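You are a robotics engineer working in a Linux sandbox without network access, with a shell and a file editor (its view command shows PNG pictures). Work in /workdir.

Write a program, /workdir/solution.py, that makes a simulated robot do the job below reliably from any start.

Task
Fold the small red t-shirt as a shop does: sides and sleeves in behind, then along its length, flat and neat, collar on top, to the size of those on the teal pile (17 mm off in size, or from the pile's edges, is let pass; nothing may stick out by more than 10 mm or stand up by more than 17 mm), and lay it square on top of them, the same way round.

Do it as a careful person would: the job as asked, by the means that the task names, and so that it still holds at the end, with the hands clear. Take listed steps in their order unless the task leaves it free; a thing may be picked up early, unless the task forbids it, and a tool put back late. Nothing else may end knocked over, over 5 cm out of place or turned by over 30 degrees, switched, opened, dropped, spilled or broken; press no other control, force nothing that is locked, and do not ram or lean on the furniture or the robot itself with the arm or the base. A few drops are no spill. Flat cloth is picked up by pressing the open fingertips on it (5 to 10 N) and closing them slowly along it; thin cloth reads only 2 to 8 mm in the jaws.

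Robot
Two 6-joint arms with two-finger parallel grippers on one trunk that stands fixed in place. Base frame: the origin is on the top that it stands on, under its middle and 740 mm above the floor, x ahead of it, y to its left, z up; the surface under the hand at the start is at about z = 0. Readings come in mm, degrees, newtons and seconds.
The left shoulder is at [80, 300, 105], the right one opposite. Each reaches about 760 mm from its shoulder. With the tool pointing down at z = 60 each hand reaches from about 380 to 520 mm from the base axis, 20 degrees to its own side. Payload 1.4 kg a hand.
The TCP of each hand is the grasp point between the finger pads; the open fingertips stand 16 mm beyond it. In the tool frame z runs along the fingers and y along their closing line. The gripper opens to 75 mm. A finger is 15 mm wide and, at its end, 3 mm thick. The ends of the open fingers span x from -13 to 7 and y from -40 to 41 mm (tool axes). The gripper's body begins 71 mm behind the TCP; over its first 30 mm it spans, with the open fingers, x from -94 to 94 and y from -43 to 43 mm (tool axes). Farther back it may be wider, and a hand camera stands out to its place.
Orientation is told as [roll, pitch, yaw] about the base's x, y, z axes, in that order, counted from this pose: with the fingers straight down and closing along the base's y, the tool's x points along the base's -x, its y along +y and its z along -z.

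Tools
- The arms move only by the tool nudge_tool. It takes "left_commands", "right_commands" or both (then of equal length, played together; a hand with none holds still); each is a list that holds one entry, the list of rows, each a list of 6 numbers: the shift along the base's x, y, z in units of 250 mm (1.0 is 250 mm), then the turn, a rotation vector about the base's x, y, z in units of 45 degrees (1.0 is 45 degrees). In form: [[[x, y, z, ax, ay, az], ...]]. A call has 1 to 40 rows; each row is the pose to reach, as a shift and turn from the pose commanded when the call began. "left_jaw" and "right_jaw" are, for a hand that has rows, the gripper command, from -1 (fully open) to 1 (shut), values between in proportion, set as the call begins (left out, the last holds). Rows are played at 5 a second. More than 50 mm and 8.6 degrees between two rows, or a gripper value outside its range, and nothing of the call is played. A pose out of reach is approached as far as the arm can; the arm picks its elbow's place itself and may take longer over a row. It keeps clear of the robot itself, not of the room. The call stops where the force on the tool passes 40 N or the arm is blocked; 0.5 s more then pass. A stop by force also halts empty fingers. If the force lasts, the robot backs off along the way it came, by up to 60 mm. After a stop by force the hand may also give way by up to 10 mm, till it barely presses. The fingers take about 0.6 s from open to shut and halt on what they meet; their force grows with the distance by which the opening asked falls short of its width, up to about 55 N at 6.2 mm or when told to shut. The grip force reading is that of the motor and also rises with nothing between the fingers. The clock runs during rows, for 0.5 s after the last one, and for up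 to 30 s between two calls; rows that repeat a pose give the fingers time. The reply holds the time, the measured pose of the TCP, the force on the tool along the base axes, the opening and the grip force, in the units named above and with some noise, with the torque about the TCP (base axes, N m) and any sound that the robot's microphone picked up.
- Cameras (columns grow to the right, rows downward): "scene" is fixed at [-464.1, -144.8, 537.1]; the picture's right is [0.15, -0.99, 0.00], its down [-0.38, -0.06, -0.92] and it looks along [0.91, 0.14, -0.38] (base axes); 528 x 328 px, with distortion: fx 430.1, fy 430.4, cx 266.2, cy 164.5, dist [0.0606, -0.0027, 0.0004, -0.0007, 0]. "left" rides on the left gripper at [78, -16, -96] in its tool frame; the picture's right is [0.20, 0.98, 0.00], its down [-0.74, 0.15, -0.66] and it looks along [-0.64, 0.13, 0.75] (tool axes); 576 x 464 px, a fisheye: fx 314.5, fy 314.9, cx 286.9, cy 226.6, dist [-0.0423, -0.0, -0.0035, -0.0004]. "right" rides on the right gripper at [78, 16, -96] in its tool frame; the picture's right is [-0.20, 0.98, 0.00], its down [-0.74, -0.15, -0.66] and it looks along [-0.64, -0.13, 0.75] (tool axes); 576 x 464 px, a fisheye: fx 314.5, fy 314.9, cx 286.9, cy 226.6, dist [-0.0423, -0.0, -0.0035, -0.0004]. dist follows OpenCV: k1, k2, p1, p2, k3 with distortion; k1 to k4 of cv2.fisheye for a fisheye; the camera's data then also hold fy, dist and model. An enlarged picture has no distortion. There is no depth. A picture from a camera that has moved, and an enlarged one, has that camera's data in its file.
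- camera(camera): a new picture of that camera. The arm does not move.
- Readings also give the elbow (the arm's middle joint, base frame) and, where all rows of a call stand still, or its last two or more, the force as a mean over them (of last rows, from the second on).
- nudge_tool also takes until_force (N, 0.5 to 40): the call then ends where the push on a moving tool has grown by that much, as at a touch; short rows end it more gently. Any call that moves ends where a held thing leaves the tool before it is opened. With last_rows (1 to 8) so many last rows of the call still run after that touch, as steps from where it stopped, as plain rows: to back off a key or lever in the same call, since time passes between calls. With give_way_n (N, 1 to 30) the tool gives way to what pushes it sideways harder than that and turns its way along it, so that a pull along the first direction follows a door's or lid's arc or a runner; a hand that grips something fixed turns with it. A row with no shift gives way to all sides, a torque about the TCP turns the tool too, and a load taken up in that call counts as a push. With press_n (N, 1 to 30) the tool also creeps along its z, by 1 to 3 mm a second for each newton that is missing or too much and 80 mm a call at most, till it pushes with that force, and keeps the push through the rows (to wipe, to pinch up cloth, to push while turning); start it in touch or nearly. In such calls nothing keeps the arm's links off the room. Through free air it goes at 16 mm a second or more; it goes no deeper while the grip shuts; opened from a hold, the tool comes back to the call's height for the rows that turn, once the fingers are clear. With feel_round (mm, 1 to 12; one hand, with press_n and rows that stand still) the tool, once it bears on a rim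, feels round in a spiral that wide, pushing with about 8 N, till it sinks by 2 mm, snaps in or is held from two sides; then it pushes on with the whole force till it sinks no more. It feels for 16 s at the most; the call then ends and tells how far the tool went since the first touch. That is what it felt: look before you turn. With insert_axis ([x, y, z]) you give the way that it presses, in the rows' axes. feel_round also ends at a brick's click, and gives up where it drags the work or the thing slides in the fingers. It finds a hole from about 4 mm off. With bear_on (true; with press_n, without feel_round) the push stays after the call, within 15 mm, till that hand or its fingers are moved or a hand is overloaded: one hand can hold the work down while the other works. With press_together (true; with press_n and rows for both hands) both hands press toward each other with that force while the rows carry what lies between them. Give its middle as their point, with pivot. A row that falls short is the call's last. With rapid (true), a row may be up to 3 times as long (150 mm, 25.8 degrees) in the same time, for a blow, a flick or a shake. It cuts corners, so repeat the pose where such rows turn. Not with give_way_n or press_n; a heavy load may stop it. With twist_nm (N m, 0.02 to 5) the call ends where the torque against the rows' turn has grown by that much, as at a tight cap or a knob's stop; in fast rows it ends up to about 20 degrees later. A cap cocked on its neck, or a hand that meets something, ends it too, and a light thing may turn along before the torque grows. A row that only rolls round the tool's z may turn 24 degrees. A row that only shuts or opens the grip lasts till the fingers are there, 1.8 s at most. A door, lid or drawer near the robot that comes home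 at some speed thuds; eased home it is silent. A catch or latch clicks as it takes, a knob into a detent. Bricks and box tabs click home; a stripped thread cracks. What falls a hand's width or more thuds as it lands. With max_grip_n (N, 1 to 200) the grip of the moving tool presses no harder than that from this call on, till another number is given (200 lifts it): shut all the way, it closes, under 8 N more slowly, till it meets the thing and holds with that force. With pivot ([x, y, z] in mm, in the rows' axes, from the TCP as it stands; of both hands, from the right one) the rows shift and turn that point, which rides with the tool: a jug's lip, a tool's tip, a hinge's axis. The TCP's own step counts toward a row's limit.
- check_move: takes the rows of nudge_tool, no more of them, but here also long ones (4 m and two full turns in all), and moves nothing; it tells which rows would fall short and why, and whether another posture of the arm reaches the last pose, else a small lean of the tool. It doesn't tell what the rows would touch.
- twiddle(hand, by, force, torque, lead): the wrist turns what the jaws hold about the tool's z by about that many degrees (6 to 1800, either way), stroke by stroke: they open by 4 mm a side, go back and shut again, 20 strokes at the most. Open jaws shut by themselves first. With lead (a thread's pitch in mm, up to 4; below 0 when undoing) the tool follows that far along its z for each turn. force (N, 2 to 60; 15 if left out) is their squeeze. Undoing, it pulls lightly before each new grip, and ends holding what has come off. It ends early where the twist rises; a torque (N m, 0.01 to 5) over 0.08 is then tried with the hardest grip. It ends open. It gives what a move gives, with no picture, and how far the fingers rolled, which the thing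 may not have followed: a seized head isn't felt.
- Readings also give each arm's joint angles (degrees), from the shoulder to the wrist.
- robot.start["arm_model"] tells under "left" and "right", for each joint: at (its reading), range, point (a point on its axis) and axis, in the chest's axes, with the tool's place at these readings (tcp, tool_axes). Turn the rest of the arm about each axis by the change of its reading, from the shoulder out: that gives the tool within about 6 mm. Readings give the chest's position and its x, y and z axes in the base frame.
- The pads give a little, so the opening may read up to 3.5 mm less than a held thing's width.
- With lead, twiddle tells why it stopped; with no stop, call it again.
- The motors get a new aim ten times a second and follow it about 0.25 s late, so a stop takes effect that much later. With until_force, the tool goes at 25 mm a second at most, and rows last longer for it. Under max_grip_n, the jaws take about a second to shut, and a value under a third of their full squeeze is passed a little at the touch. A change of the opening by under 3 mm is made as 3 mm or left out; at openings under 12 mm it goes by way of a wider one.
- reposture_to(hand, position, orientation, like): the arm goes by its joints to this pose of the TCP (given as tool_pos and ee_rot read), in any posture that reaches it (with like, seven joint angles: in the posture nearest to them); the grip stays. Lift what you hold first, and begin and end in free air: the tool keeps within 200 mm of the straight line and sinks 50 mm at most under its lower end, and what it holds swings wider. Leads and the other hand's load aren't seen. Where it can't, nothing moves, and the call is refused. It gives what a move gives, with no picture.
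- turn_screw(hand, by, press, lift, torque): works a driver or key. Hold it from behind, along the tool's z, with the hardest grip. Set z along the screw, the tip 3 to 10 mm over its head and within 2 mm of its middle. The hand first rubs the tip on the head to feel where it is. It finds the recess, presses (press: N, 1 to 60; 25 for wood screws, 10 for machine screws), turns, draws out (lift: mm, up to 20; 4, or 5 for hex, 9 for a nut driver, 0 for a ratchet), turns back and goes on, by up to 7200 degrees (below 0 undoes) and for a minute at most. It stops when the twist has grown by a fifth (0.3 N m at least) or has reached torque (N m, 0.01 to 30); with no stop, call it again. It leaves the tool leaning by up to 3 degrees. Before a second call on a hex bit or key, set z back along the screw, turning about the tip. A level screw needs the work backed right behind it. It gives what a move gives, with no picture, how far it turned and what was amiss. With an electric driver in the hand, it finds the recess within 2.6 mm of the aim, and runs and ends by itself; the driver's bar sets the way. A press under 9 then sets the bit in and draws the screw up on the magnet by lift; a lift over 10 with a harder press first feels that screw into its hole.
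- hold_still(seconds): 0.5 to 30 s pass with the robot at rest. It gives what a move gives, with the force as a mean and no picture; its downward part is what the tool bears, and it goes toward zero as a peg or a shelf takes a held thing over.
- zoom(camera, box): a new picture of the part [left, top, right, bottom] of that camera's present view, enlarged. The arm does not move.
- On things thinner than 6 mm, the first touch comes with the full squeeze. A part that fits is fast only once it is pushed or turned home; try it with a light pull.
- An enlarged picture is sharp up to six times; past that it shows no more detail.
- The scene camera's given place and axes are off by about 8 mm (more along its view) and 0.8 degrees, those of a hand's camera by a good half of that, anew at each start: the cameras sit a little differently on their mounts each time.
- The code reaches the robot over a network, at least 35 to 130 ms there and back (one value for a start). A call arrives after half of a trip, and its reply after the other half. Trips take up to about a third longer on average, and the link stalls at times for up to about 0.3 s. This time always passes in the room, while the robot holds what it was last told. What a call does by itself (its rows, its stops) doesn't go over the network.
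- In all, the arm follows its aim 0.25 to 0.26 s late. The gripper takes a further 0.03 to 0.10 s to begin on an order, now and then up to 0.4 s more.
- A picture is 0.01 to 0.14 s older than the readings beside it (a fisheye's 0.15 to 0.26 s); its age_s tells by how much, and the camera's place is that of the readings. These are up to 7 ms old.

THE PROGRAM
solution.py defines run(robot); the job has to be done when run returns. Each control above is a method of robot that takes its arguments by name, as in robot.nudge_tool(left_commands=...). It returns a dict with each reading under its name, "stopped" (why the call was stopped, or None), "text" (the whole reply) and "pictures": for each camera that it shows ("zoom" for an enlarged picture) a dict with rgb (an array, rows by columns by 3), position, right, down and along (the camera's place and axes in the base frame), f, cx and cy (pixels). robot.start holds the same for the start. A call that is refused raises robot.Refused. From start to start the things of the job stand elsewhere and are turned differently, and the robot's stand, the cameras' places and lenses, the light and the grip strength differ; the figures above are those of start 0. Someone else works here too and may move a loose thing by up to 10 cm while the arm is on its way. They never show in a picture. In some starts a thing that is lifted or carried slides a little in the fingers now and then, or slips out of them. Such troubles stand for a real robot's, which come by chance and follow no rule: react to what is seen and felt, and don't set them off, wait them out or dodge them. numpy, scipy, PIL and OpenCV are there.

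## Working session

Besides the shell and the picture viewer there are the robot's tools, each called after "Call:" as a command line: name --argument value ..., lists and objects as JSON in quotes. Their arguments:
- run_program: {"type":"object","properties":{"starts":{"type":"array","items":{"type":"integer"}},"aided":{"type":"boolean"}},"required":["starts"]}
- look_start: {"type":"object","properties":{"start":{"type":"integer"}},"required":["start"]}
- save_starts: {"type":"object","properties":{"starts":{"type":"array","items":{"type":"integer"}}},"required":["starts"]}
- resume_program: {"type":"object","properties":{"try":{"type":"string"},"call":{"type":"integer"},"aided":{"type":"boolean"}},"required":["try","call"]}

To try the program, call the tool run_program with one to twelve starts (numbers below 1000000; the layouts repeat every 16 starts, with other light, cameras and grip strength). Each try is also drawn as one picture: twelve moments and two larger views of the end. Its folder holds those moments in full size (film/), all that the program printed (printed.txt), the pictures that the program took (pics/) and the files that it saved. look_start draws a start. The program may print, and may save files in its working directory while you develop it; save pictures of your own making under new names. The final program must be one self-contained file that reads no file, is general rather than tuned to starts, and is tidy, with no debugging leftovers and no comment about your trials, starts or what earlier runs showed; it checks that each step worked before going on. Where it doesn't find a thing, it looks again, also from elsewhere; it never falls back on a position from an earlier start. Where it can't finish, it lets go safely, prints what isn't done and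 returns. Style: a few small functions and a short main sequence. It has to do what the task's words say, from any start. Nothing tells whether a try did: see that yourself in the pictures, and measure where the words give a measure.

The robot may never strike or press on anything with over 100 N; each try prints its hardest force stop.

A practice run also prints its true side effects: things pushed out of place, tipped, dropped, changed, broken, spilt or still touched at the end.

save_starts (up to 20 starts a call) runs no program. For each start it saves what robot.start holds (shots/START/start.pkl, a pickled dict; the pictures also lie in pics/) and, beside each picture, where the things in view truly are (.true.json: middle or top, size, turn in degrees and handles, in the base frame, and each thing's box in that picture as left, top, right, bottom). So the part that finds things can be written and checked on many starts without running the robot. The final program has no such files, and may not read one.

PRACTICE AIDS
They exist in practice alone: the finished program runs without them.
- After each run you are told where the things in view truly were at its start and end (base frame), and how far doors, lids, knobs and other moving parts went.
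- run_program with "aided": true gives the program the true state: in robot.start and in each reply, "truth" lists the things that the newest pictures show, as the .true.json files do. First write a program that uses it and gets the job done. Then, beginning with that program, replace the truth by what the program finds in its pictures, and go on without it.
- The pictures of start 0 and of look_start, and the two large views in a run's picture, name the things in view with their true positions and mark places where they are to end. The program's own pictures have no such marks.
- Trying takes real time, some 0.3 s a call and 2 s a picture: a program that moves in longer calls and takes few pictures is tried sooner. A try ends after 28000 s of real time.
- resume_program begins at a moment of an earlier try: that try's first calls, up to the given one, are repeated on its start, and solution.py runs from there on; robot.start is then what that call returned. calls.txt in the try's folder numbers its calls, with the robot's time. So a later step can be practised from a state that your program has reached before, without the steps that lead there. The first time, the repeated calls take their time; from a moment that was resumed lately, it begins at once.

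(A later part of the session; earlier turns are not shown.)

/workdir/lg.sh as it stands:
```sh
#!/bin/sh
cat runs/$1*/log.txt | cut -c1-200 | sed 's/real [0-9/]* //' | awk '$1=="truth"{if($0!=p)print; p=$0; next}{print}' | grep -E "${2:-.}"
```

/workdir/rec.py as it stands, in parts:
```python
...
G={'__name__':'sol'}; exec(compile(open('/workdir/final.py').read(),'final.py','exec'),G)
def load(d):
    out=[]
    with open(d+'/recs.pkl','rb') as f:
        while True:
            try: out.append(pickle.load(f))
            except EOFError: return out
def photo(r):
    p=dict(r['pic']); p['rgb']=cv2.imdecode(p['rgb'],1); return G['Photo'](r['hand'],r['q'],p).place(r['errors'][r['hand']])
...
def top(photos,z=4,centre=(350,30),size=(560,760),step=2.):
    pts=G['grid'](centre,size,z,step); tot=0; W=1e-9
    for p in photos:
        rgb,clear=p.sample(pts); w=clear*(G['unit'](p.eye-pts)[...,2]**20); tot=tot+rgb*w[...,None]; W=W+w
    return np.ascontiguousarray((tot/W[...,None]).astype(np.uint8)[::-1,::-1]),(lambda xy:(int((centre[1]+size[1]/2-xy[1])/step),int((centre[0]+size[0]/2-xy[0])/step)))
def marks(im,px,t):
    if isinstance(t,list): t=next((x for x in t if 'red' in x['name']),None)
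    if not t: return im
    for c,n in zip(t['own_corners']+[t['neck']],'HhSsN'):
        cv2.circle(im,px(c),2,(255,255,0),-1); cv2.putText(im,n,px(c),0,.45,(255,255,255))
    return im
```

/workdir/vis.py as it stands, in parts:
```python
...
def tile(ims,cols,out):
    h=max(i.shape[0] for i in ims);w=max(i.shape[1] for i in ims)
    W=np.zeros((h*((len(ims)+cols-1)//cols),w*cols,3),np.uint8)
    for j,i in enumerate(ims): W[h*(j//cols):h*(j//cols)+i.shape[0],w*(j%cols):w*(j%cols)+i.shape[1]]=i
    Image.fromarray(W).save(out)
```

Call:
run_program --starts '[32,33,34,35,36,37,38,39,40,41,42,43]' --aided true

```text
start 32: the program ran to its end; ended at 133 s after 92 calls; force stops 0; side effects: none; picture: runs/027_start32/film.png
truly, at the start (base frame, mm): small red t-shirt middle [280.0, -151.0, 43.0], its own corners (two of the hem, then the upper outer ends) [[295.0, -118.0, 8.0], [293.0, -178.0, 7.0], [319.0, -238.0, 7.0], [232.0, -107.0, 7.0]], the middle of its top edge [279.0, -184.0, 59.0], 17% lying open; shallow washing basket middle [285.0, -160.0, 28.0], turned 98.0 degrees; folded teal t-shirt middle [255.0, 566.0, 31.0], turned 121.0 degrees; folded teal t-shirt middle [253.0, 577.0, 10.0], turned 118.0 degrees
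truly, at the end (base frame, mm): small red t-shirt middle [226.0, -277.0, 40.0], its own corners (two of the hem, then the upper outer ends) [[249.0, -244.0, 8.0], [239.0, -303.0, 7.0], [253.0, -366.0, 7.0], [188.0, -222.0, 7.0]], the middle of its top edge [218.0, -316.0, 44.0], 18% lying open; shallow washing basket middle [233.0, -284.0, 28.0], turned 89.0 degrees; folded teal t-shirt middle [255.0, 566.0, 31.0], turned 121.0 degrees; folded teal t-shirt middle [253.0, 577.0, 10.0], turned 118.0 degrees
EXC Failed('the fingers keep missing the cloth')

start 33: the program ran to its end; ended at 144 s after 102 calls; force stops 0; side effects: tee pile was pushed out of place; picture: runs/027_start33/film.png
truly, at the start (base frame, mm): small red t-shirt middle [274.0, -257.0, 43.0], its own corners (two of the hem, then the upper outer ends) [[289.0, -225.0, 8.0], [288.0, -284.0, 7.0], [314.0, -344.0, 7.0], [226.0, -214.0, 7.0]], the middle of its top edge [274.0, -291.0, 59.0], 16% lying open; folded teal t-shirt middle [290.0, 379.0, 31.0], turned 61.0 degrees; shallow washing basket middle [279.0, -267.0, 28.0], turned 99.0 degrees; folded teal t-shirt middle [297.0, 381.0, 10.0], turned 59.0 degrees
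truly, at the end (base frame, mm): small red t-shirt middle [250.0, -273.0, 40.0], its own corners (two of the hem, then the upper outer ends) [[272.0, -238.0, 8.0], [263.0, -298.0, 7.0], [278.0, -361.0, 7.0], [210.0, -219.0, 7.0]], the middle of its top edge [243.0, -312.0, 45.0], 18% lying open; shallow washing basket middle [256.0, -278.0, 28.0], turned 91.0 degrees; folded teal t-shirt middle [324.0, 453.0, 31.0], turned 75.0 degrees; folded teal t-shirt middle [322.0, 445.0, 10.0], turned 72.0 degrees
EXC Failed('the fingers keep missing the cloth')

start 34: the program ran to its end; ended at 701 s after 312 calls; force stops 0; side effects: none; picture: runs/027_start34/film.png
truly, at the start (base frame, mm): small red t-shirt middle [303.0, -112.0, 43.0], its own corners (two of the hem, then the upper outer ends) [[319.0, -81.0, 8.0], [315.0, -140.0, 7.0], [339.0, -201.0, 7.0], [256.0, -67.0, 7.0]], the middle of its top edge [301.0, -146.0, 59.0], 16% lying open; shallow washing basket middle [307.0, -122.0, 28.0], turned 96.0 degrees; folded teal t-shirt middle [254.0, 532.0, 31.0], turned 107.0 degrees; folded teal t-shirt middle [252.0, 536.0, 10.0], turned 104.0 degrees
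truly, at the end (base frame, mm): small red t-shirt middle [247.0, 11.0, 8.0], its own corners (two of the hem, then the upper outer ends) [[424.0, -175.0, 8.0], [473.0, 143.0, 6.0], [143.0, 185.0, 1.0], [145.0, -189.0, 1.0]], the middle of its top edge [221.0, 52.0, 9.0], 70% lying open; shallow washing basket middle [216.0, -326.0, 28.0], turned 91.0 degrees; folded teal t-shirt middle [254.0, 532.0, 31.0], turned 107.0 degrees; folded teal t-shirt middle [252.0, 536.0, 10.0], turned 104.0 degrees
EXC Failed('the shirt would not lie flat')

start 35: the program ran to its end; ended at 656 s after 397 calls; force stops 0; side effects: tee pile was pushed out of place; picture: runs/027_start35/film.png
truly, at the start (base frame, mm): small red t-shirt middle [306.0, -200.0, 43.0], its own corners (two of the hem, then the upper outer ends) [[335.0, -179.0, 8.0], [305.0, -231.0, 7.0], [299.0, -295.0, 7.0], [285.0, -138.0, 7.0]], the middle of its top edge [290.0, -229.0, 59.0], 17% lying open; shallow washing basket middle [306.0, -211.0, 28.0], turned 70.0 degrees; folded teal t-shirt middle [376.0, 454.0, 31.0], turned 78.0 degrees; folded teal t-shirt middle [379.0, 466.0, 10.0], turned 76.0 degrees
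truly, at the end (base frame, mm): small red t-shirt middle [418.0, 448.0, 52.0], its own corners (two of the hem, then the upper outer ends) [[327.0, 405.0, 45.0], [343.0, 505.0, 45.0], [396.0, 503.0, 51.0], [425.0, 396.0, 51.0]], the middle of its top edge [293.0, 470.0, 43.0], 31% lying open; folded teal t-shirt middle [381.0, 440.0, 31.0], turned 79.0 degrees; folded teal t-shirt middle [376.0, 396.0, 10.0], turned 74.0 degrees; shallow washing basket middle [232.0, -328.0, 28.0], turned 91.0 degrees
EXC Failed('find_pile sees nothing')

start 36: the program ran to its end; ended at 128 s after 92 calls; force stops 0; side effects: none; picture: runs/027_start36/film.png
truly, at the start (base frame, mm): small red t-shirt middle [298.0, -172.0, 43.0], its own corners (two of the hem, then the upper outer ends) [[300.0, -136.0, 8.0], [321.0, -192.0, 7.0], [368.0, -238.0, 7.0], [237.0, -150.0, 7.0]], the middle of its top edge [311.0, -203.0, 59.0], 16% lying open; shallow washing basket middle [307.0, -179.0, 28.0], turned 121.0 degrees; folded teal t-shirt middle [213.0, 532.0, 31.0], turned 66.0 degrees; folded teal t-shirt middle [219.0, 534.0, 10.0], turned 63.0 degrees
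truly, at the end (base frame, mm): small red t-shirt middle [226.0, -275.0, 40.0], its own corners (two of the hem, then the upper outer ends) [[249.0, -242.0, 8.0], [238.0, -301.0, 7.0], [252.0, -364.0, 7.0], [189.0, -219.0, 7.0]], the middle of its top edge [218.0, -313.0, 44.0], 18% lying open; shallow washing basket middle [232.0, -281.0, 28.0], turned 88.0 degrees; folded teal t-shirt middle [213.0, 532.0, 31.0], turned 66.0 degrees; folded teal t-shirt middle [219.0, 534.0, 10.0], turned 63.0 degrees
EXC Failed('the fingers keep missing the cloth')

start 37: the program ran to its end; ended at 127 s after 92 calls; force stops 0; side effects: none; picture: runs/027_start37/film.png
truly, at the start (base frame, mm): small red t-shirt middle [365.0, -115.0, 42.0], its own corners (two of the hem, then the upper outer ends) [[370.0, -79.0, 8.0], [387.0, -137.0, 7.0], [428.0, -186.0, 7.0], [306.0, -87.0, 7.0]], the middle of its top edge [375.0, -147.0, 59.0], 16% lying open; shallow washing basket middle [373.0, -122.0, 28.0], turned 116.0 degrees; folded teal t-shirt middle [317.0, 529.0, 31.0], turned 87.0 degrees; folded teal t-shirt middle [319.0, 540.0, 10.0], turned 85.0 degrees
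truly, at the end (base frame, mm): small red t-shirt middle [235.0, -277.0, 39.0], its own corners (two of the hem, then the upper outer ends) [[257.0, -241.0, 8.0], [248.0, -300.0, 7.0], [263.0, -363.0, 7.0], [196.0, -220.0, 7.0]], the middle of its top edge [227.0, -316.0, 40.0], 18% lying open; shallow washing basket middle [242.0, -281.0, 28.0], turned 90.0 degrees; folded teal t-shirt middle [317.0, 529.0, 31.0], turned 87.0 degrees; folded teal t-shirt middle [319.0, 540.0, 10.0], turned 85.0 degrees
EXC Failed('the fingers keep missing the cloth')

start 38: the program ran to its end; ended at 134 s after 92 calls; force stops 0; side effects: fiesta tee is still touched; picture: runs/027_start38/film.png
truly, at the start (base frame, mm): small red t-shirt middle [339.0, -100.0, 43.0], its own corners (two of the hem, then the upper outer ends) [[369.0, -81.0, 8.0], [337.0, -131.0, 7.0], [328.0, -195.0, 7.0], [321.0, -38.0, 7.0]], the middle of its top edge [322.0, -129.0, 59.0], 16% lying open; shallow washing basket middle [339.0, -111.0, 28.0], turned 67.0 degrees; folded teal t-shirt middle [366.0, 617.0, 31.0], turned 105.0 degrees; folded teal t-shirt middle [363.0, 619.0, 10.0], turned 103.0 degrees
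truly, at the end (base frame, mm): small red t-shirt middle [424.0, -1.0, 24.0], its own corners (two of the hem, then the upper outer ends) [[411.0, -205.0, 2.0], [371.0, -122.0, 20.0], [398.0, 158.0, 62.0], [393.0, -85.0, 1.0]], the middle of its top edge [359.0, 61.0, 6.0], 33% lying open; folded teal t-shirt middle [366.0, 617.0, 31.0], turned 105.0 degrees; folded teal t-shirt middle [363.0, 619.0, 10.0], turned 103.0 degrees
EXC Failed('the cloth slipped from the right hand')

start 39: the program ran to its end; ended at 691 s after 332 calls; force stops 0; side effects: none; picture: runs/027_start39/film.png
truly, at the start (base frame, mm): small red t-shirt middle [333.0, -99.0, 43.0], its own corners (two of the hem, then the upper outer ends) [[338.0, -63.0, 8.0], [355.0, -120.0, 7.0], [398.0, -169.0, 7.0], [274.0, -72.0, 7.0]], the middle of its top edge [344.0, -130.0, 59.0], 17% lying open; shallow washing basket middle [341.0, -106.0, 28.0], turned 116.0 degrees; folded teal t-shirt middle [229.0, 484.0, 31.0], turned 73.0 degrees; folded teal t-shirt middle [234.0, 491.0, 10.0], turned 70.0 degrees
truly, at the end (base frame, mm): small red t-shirt middle [255.0, -18.0, 14.0], its own corners (two of the hem, then the upper outer ends) [[368.0, -78.0, 13.0], [136.0, -200.0, 8.0], [386.0, -168.0, 7.0], [148.0, 159.0, 4.0]], the middle of its top edge [338.0, 76.0, 2.0], 42% lying open; shallow washing basket middle [228.0, -328.0, 28.0], turned 90.0 degrees; folded teal t-shirt middle [229.0, 484.0, 31.0], turned 73.0 degrees; folded teal t-shirt middle [234.0, 491.0, 10.0], turned 70.0 degrees
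EXC Failed('the shirt would not lie flat')

start 40: the program ran to its end; ended at 144 s after 92 calls; force stops 0; side effects: fiesta tee is still touched; picture: runs/027_start40/film.png
truly, at the start (base frame, mm): small red t-shirt middle [308.0, -176.0, 43.0], its own corners (two of the hem, then the upper outer ends) [[308.0, -140.0, 8.0], [333.0, -194.0, 7.0], [382.0, -236.0, 7.0], [246.0, -158.0, 7.0]], the middle of its top edge [323.0, -206.0, 59.0], 17% lying open; shallow washing basket middle [317.0, -182.0, 28.0], turned 125.0 degrees; folded teal t-shirt middle [214.0, 612.0, 31.0], turned 108.0 degrees; folded teal t-shirt middle [212.0, 617.0, 10.0], turned 105.0 degrees
truly, at the end (base frame, mm): small red t-shirt middle [420.0, -4.0, 18.0], its own corners (two of the hem, then the upper outer ends) [[402.0, -158.0, 2.0], [342.0, -132.0, 2.0], [449.0, 169.0, 25.0], [380.0, -59.0, 9.0]], the middle of its top edge [354.0, 67.0, 2.0], 36% lying open; folded teal t-shirt middle [214.0, 612.0, 31.0], turned 108.0 degrees; folded teal t-shirt middle [212.0, 617.0, 10.0], turned 105.0 degrees
EXC Failed('the cloth slipped from the right hand')

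start 41: the program ran to its end; ended at 487 s after 282 calls; force stops 0; side effects: tee pile was pushed out of place; picture: runs/027_start41/film.png
truly, at the start (base frame, mm): small red t-shirt middle [389.0, -157.0, 43.0], its own corners (two of the hem, then the upper outer ends) [[412.0, -130.0, 8.0], [395.0, -187.0, 7.0], [404.0, -251.0, 7.0], [354.0, -102.0, 7.0]], the middle of its top edge [380.0, -189.0, 59.0], 17% lying open; shallow washing basket middle [391.0, -168.0, 28.0], turned 83.0 degrees; folded teal t-shirt middle [293.0, 492.0, 31.0], turned 64.0 degrees; folded teal t-shirt middle [300.0, 494.0, 10.0], turned 61.0 degrees
truly, at the end (base frame, mm): small red t-shirt middle [332.0, 6.0, 8.0], its own corners (two of the hem, then the upper outer ends) [[120.0, -2.0, 18.0], [129.0, 15.0, 11.0], [440.0, -6.0, 13.0], [458.0, 5.0, 36.0]], the middle of its top edge [532.0, 5.0, 2.0], 51% lying open; folded teal t-shirt middle [346.0, 215.0, 31.0], turned 93.0 degrees; folded teal t-shirt middle [329.0, 218.0, 10.0], turned 92.0 degrees; shallow washing basket middle [232.0, -324.0, 28.0], turned 91.0 degrees
EXC Failed('the pile would not move')

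start 42: the program ran to its end; ended at 109 s after 76 calls; force stops 1, the hardest at 40 N; side effects: none; picture: runs/027_start42/film.png
truly, at the start (base frame, mm): small red t-shirt middle [350.0, -124.0, 43.0], its own corners (two of the hem, then the upper outer ends) [[372.0, -95.0, 8.0], [359.0, -153.0, 7.0], [373.0, -216.0, 7.0], [311.0, -72.0, 7.0]], the middle of its top edge [344.0, -156.0, 59.0], 17% lying open; shallow washing basket middle [354.0, -134.0, 28.0], turned 88.0 degrees; folded teal t-shirt middle [366.0, 503.0, 31.0], turned 85.0 degrees; folded teal t-shirt middle [368.0, 516.0, 10.0], turned 83.0 degrees
truly, at the end (base frame, mm): small red t-shirt middle [233.0, -268.0, 40.0], its own corners (two of the hem, then the upper outer ends) [[255.0, -234.0, 8.0], [245.0, -294.0, 7.0], [260.0, -356.0, 7.0], [194.0, -213.0, 7.0]], the middle of its top edge [224.0, -307.0, 45.0], 18% lying open; shallow washing basket middle [239.0, -274.0, 28.0], turned 89.0 degrees; folded teal t-shirt middle [366.0, 503.0, 31.0], turned 85.0 degrees; folded teal t-shirt middle [368.0, 516.0, 10.0], turned 83.0 degrees
EXC Failed('stopped in row 2 (right hand): the force on the tool passed its limit at 40 N (the readings

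start 43: the program ran to its end; ended at 132 s after 92 calls; force stops 0; side effects: fiesta tee is still touched; picture: runs/027_start43/film.png
truly, at the start (base frame, mm): small red t-shirt middle [389.0, -114.0, 43.0], its own corners (two of the hem, then the upper outer ends) [[421.0, -99.0, 8.0], [383.0, -144.0, 7.0], [365.0, -206.0, 7.0], [379.0, -49.0, 7.0]], the middle of its top edge [368.0, -140.0, 59.0], 16% lying open; shallow washing basket middle [387.0, -124.0, 28.0], turned 59.0 degrees; folded teal t-shirt middle [282.0, 559.0, 31.0], turned 96.0 degrees; folded teal t-shirt middle [280.0, 564.0, 10.0], turned 94.0 degrees
truly, at the end (base frame, mm): small red t-shirt middle [442.0, 18.0, 22.0], its own corners (two of the hem, then the upper outer ends) [[428.0, -132.0, 2.0], [369.0, -114.0, 2.0], [457.0, 182.0, 76.0], [440.0, -53.0, 1.0]], the middle of its top edge [417.0, 138.0, 2.0], 30% lying open; folded teal t-shirt middle [282.0, 559.0, 31.0], turned 96.0 degrees; folded teal t-shirt middle [280.0, 564.0, 10.0], turned 94.0 degrees
EXC Failed('the cloth slipped from the right hand')
```

```bash
cd /workdir; for s in 32 38 42; do echo == $s; ./lg.sh 027_start$s 'take_out|BASK|EXC|TEXT' | grep -v look_at | sed 's/insist.//; s/pinch.pinch/pinch/; s/let_go.let_go/let_go/' | cut -c1-150 | head -24; done; python3 story.py 027 'take_out' 300 32 38 42 34 >/dev/null; python3 - <<'E'
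from rec import *
ims=[]
for s in (32,33,36,37,42,38,40,43,34,35):
    R=load(f'runs/027_start{s}'); i=next(i for i,r in enumerate(R) if 'grips' in r)
    P=[photo(r) for r in R[i-3:i]]; im,px=top(P,12,(232,-290),(320,320),.9); marks(im,px,R[i-1]['truth'] or R[i-2]['truth'])
    spot,yaw=R[i]['grips']['right']; cv2.line(im,px(spot-18*G['along'](yaw+90)),px(spot+18*G['along'](yaw+90)),(0,200,255),2); cv2.putText(im,str(s),(2,12),0,.45,(0,0,0)); ims.append(im)
vis.tile(ims,5,'v/a.png')
E
```

```text
== 32
   BASKET 0.064 284,-150,10
   BASKET 0.067 228,-270,0
#63 t=93 take_out/pinch n=11 | r 242,-355,73 -2,24,-100 F2,-1,0 w39.5 g0 
#64 t=94 take_out/pinch n=2 | r 242,-357,58 0,26,-100 F-7,-4,23 w39.0 g0 
#65 t=95 take_out/pinch/press n=4 | r 242,-357,59 -1,27,-101 F-2,1,12 w39.4 g0 
#66 t=96 take_out/pinch n=1 | r 247,-359,60 0,28,-101 F0,0,10 w0.0 g38 
#67 t=98 take_out/pinch/let_go n=1 | r 239,-356,60 -3,28,-102 F-2,0,11 w39.8 g0 
#68 t=99 take_out/pinch/let_go n=5 | r 262,-385,150 10,17,-96 F-1,2,-3 w40.0 g0 
#75 t=110 take_out/pinch n=11 | r 250,-356,74 -1,24,-100 F1,0,2 w40.0 g0 
#76 t=111 take_out/pinch n=2 | r 249,-357,57 1,26,-100 F-7,-4,22 w39.6 g0 
#77 t=112 take_out/pinch/press n=4 | r 248,-357,58 0,27,-100 F-2,0,12 w39.9 g0 
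#78 t=113 take_out/pinch n=1 | r 252,-358,58 1,28,-100 F0,1,9 w0.0 g42 
#79 t=114 take_out/pinch/let_go n=1 | r 244,-356,58 -2,28,-100 F0,-1,10 w39.9 g0 
#80 t=116 take_out/pinch/let_go n=5 | r 261,-382,150 10,17,-96 F1,-1,0 w40.0 g0 
#87 t=126 take_out/pinch n=11 | r 253,-351,73 -1,23,-101 F1,-1,2 w40.0 g0 
#88 t=128 take_out/pinch n=2 | r 253,-354,56 0,26,-102 F-4,-4,17 w39.7 g0 
#89 t=129 take_out/pinch/press n=4 | r 254,-354,57 -1,27,-102 F-3,1,11 w39.8 g0 
#90 t=130 take_out/pinch n=1 | r 262,-357,57 1,28,-101 F0,1,10 w0.0 g42 
#91 t=131 take_out/pinch/let_go n=1 | r 250,-352,58 -3,28,-102 F-1,-2,12 w39.7 g0 
#92 t=133 take_out/pinch/let_go n=5 | r 267,-379,148 11,18,-97 F0,2,-2 w40.0 g0 
EXC Failed('the fingers keep missing the cloth') ['run:1080', 'run:1024', '659']
== 38
   BASKET 0.068 340,-102,-22
   BASKET 0.04 228,-264,2
#63 t=88 take_out/pinch n=11 | r 242,-349,72 -4,26,-106 F0,2,0 w39.5 g0 
#64 t=89 take_out/pinch n=2 | r 241,-352,58 -2,28,-106 F-5,-3,21 w39.1 g0 
#65 t=90 take_out/pinch/press n=4 | r 240,-352,59 -3,29,-106 F-1,1,11 w39.5 g0 
#66 t=91 take_out/pinch n=1 | r 248,-355,59 -1,30,-106 F1,2,9 w0.0 g37 
#67 t=92 take_out/pinch/let_go n=1 | r 239,-351,59 -4,29,-107 F-1,0,11 w39.9 g0 
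#68 t=94 take_out/pinch/let_go n=5 | r 264,-380,150 12,20,-100 F2,-1,0 w39.9 g0 
#75 t=104 take_out/pinch n=11 | r 246,-347,71 -3,25,-105 F0,0,2 w39.9 g0 
#76 t=105 take_out/pinch n=2 | r 246,-347,56 -2,29,-105 F-4,-1,20 w39.5 g0 
#77 t=106 take_out/pinch/press n=4 | r 246,-347,56 -2,30,-105 F-2,1,11 w39.9 g0 
#78 t=108 take_out/pinch n=1 | r 248,-348,57 -2,30,-105 F0,0,10 w0.0 g42 
#79 t=108 take_out/pinch/let_go n=1 | r 242,-345,56 -4,30,-105 F-2,0,11 w39.9 g0 
#80 t=110 take_out/pinch/let_go n=5 | r 264,-373,148 12,20,-99 F1,0,0 w39.9 g0 
#87 t=120 take_out/pinch n=11 | r 255,-344,76 -3,25,-103 F0,0,1 w39.9 g0 
#88 t=121 take_out/pinch n=2 | r 256,-345,54 -3,28,-104 F-3,-2,17 w39.5 g0 
#89 t=122 take_out/pinch/press n=4 | r 255,-345,55 -3,29,-104 F-1,3,12 w39.9 g0 
#90 t=123 take_out/pinch n=1 | r 261,-346,55 -1,30,-104 F1,2,9 w1.1 g54 
#91 t=132 take_out/trail n=40 | r 409,47,234 -3,-43,41 F-4,-4,-5 w0.8 g54 
#92 t=134 take_out/trail n=6 | r 400,207,73 -3,-46,52 F-5,-8,-2 w0.8 g54 
EXC Failed('the cloth slipped from the right hand') ['run:1080', 'run:1024', '655', 'take_out:791', 'trail:780', 'check_hold:641']
== 42
   BASKET 0.063 348,-132,-2
   BASKET 0.053 226,-270,0
#63 t=91 take_out/pinch n=11 | r 239,-358,70 0,24,-105 F2,0,1 w39.5 g0 
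#64 t=92 take_out/pinch n=2 | r 239,-360,61 2,27,-105 F-7,-4,24 w39.1 g0 
#65 t=94 take_out/pinch/press n=4 | r 239,-360,62 2,28,-105 F-2,1,11 w39.5 g0 
#66 t=95 take_out/pinch n=1 | r 243,-362,62 2,28,-105 F0,0,9 w0.0 g40 
#67 t=96 take_out/pinch/let_go n=1 | r 235,-359,62 0,28,-106 F-3,2,10 w39.9 g0 
#68 t=98 take_out/pinch/let_go n=5 | r 258,-390,148 9,18,-102 F-2,3,-2 w39.9 g0 
#75 t=108 take_out/pinch n=11 | r 243,-357,73 0,24,-108 F1,0,1 w39.9 g0 
#76 t=109 take_out/pinch n=2 | r 244,-359,62 -1,24,-108 F0,0,0 w39.9 g0 stopped in row 2 (right hand): the force on the tool passed its limit at 40 N 
   TEXT ['stopped in row 2 (right hand): the force on the tool passed its limit at 40 N (the readings are from after the stop); the commanded pose is 
EXC Failed('stopped in row 2 (right hand): the force on the tool passed its limit at 40 N (the readings are from after the stop); the commanded pose i
```

View /workdir/v/a.png

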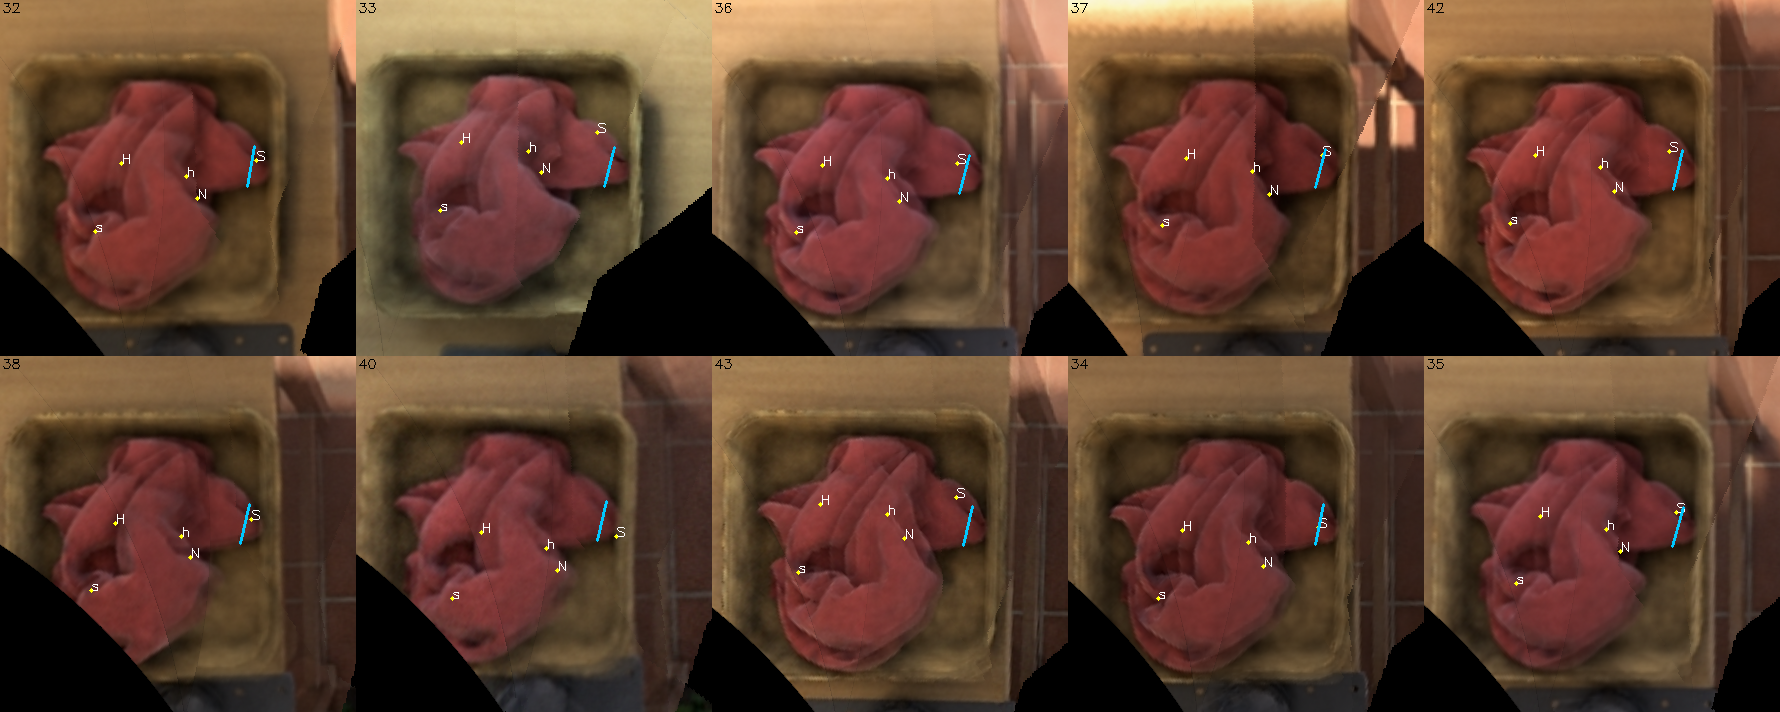

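```bash
cd /workdir; for s in 34 39 35 41; do echo == $s; ./lg.sh 027_start$s 'FIT|FAILED|MISSED|CORNER|SLEEVE|STRIP|PACK|PILE|VARIANT|EXC' | cut -c1-130 | tr -s ' ' | tr '\n' ';'; echo; done; python3 story.py 027 'spread' 180 34 39 35 41
```

```text
== 34
 VARIANT A 14 0.3; PILE 255,536 18 218,187; MISSED; MISSED; FAILED the left arm stopped short of [325. 6. 66.]; FAILED stopped in row 35 (right hand): the arm was blocked; the commanded pose is now the measured one; MISSED; MISSED; MISSED; FAILED the fingers keep missing the cloth;EXC Failed('the shirt would not lie flat') ['run:1080', 'run:1026', 'spread:869'];
== 39
 VARIANT B 0 0.3; PILE 222,486 73 185,216; MISSED; MISSED; FIT 0.37 hem 464,-5 -179 False 99520; MISSED; FIT 0.55 hem 173,29 -11 False 125580; FAILED the left arm stopped short of [641. 140. 426.]; FIT 0.52 hem 209,24 -3 False 116836;EXC Failed('the shirt would not lie flat') ['run:1080', 'run:1026', 'spread:869'];
== 35
 VARIANT B 7 0.3; PILE 371,454 80 184,217; MISSED; MISSED; FIT 0.36 hem 450,6 -176 True 97156; FIT 0.76 hem 132,12 -2 False 135520; FIT 0.92 hem 157,10 -1 False 141492; CORNER 155,13 0 spot 20,156 line 88; SLEEVE 151,13 0 spot 313,192 line 92; CORNER 151,17 0 spot 16,-162 line -92; SLEEVE 155,57 -6 spot 311,-199 line -106; STRIP 438,209 362,14 2 edges 85,-89 93,-95 105,-97 101,-101 91,-89 81,-95; PILE 371,453 80 185,218; PILE 365,212 6 217,187; STRIP 438,209 315,10 3 edges 77,-77 89,-89 95,-93 105,-101 99,-95 81,-97; PACK -7,13,13,16 height 3,15,28,34,58; PACK -7,11,13,16 height 4,18,32,48,62; PACK -7,13,13,17 height 4,15,24,39,57; PACK -7,12,12,16 height 4,15,27,52,64; PILE 379,208 6 247,223; PILE 394,439 80 235,252; PILE 394,439 81 236,251;EXC Failed('find_pile sees nothing') ['run:1080', 'run:1030', 'return_pile:757', 'move_pile:748',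 'search:564'];
== 41
 VARIANT B 7 0.4; PILE 289,491 64 183,220; MISSED; MISSED; FIT 0.2 hem 227,-164 89 False 69008; FIT 0.32 hem 449,15 -172 False 96852; FIT 0.65 hem 157,26 -11 False 135772; FIT 0.9 hem 152,0 1 False 142148; CORNER 151,5 1 spot 18,152 line 88; SLEEVE 147,9 0 spot 312,196 line 92; CORNER 147,13 0 spot 16,-166 line -95; SLEEVE 151,61 -8 spot 311,-201 line -106; STRIP 435,197 358,14 3 edges 78,-86 90,-92 101,-92 99,-94 89,-87 79,-93; PILE 289,490 63 183,219; PILE 361,456 68 182,233; PILE 339,211 1 222,184;EXC Failed('the pile would not move') ['run:1080', 'run:1028', 'move_pile:750'];
```

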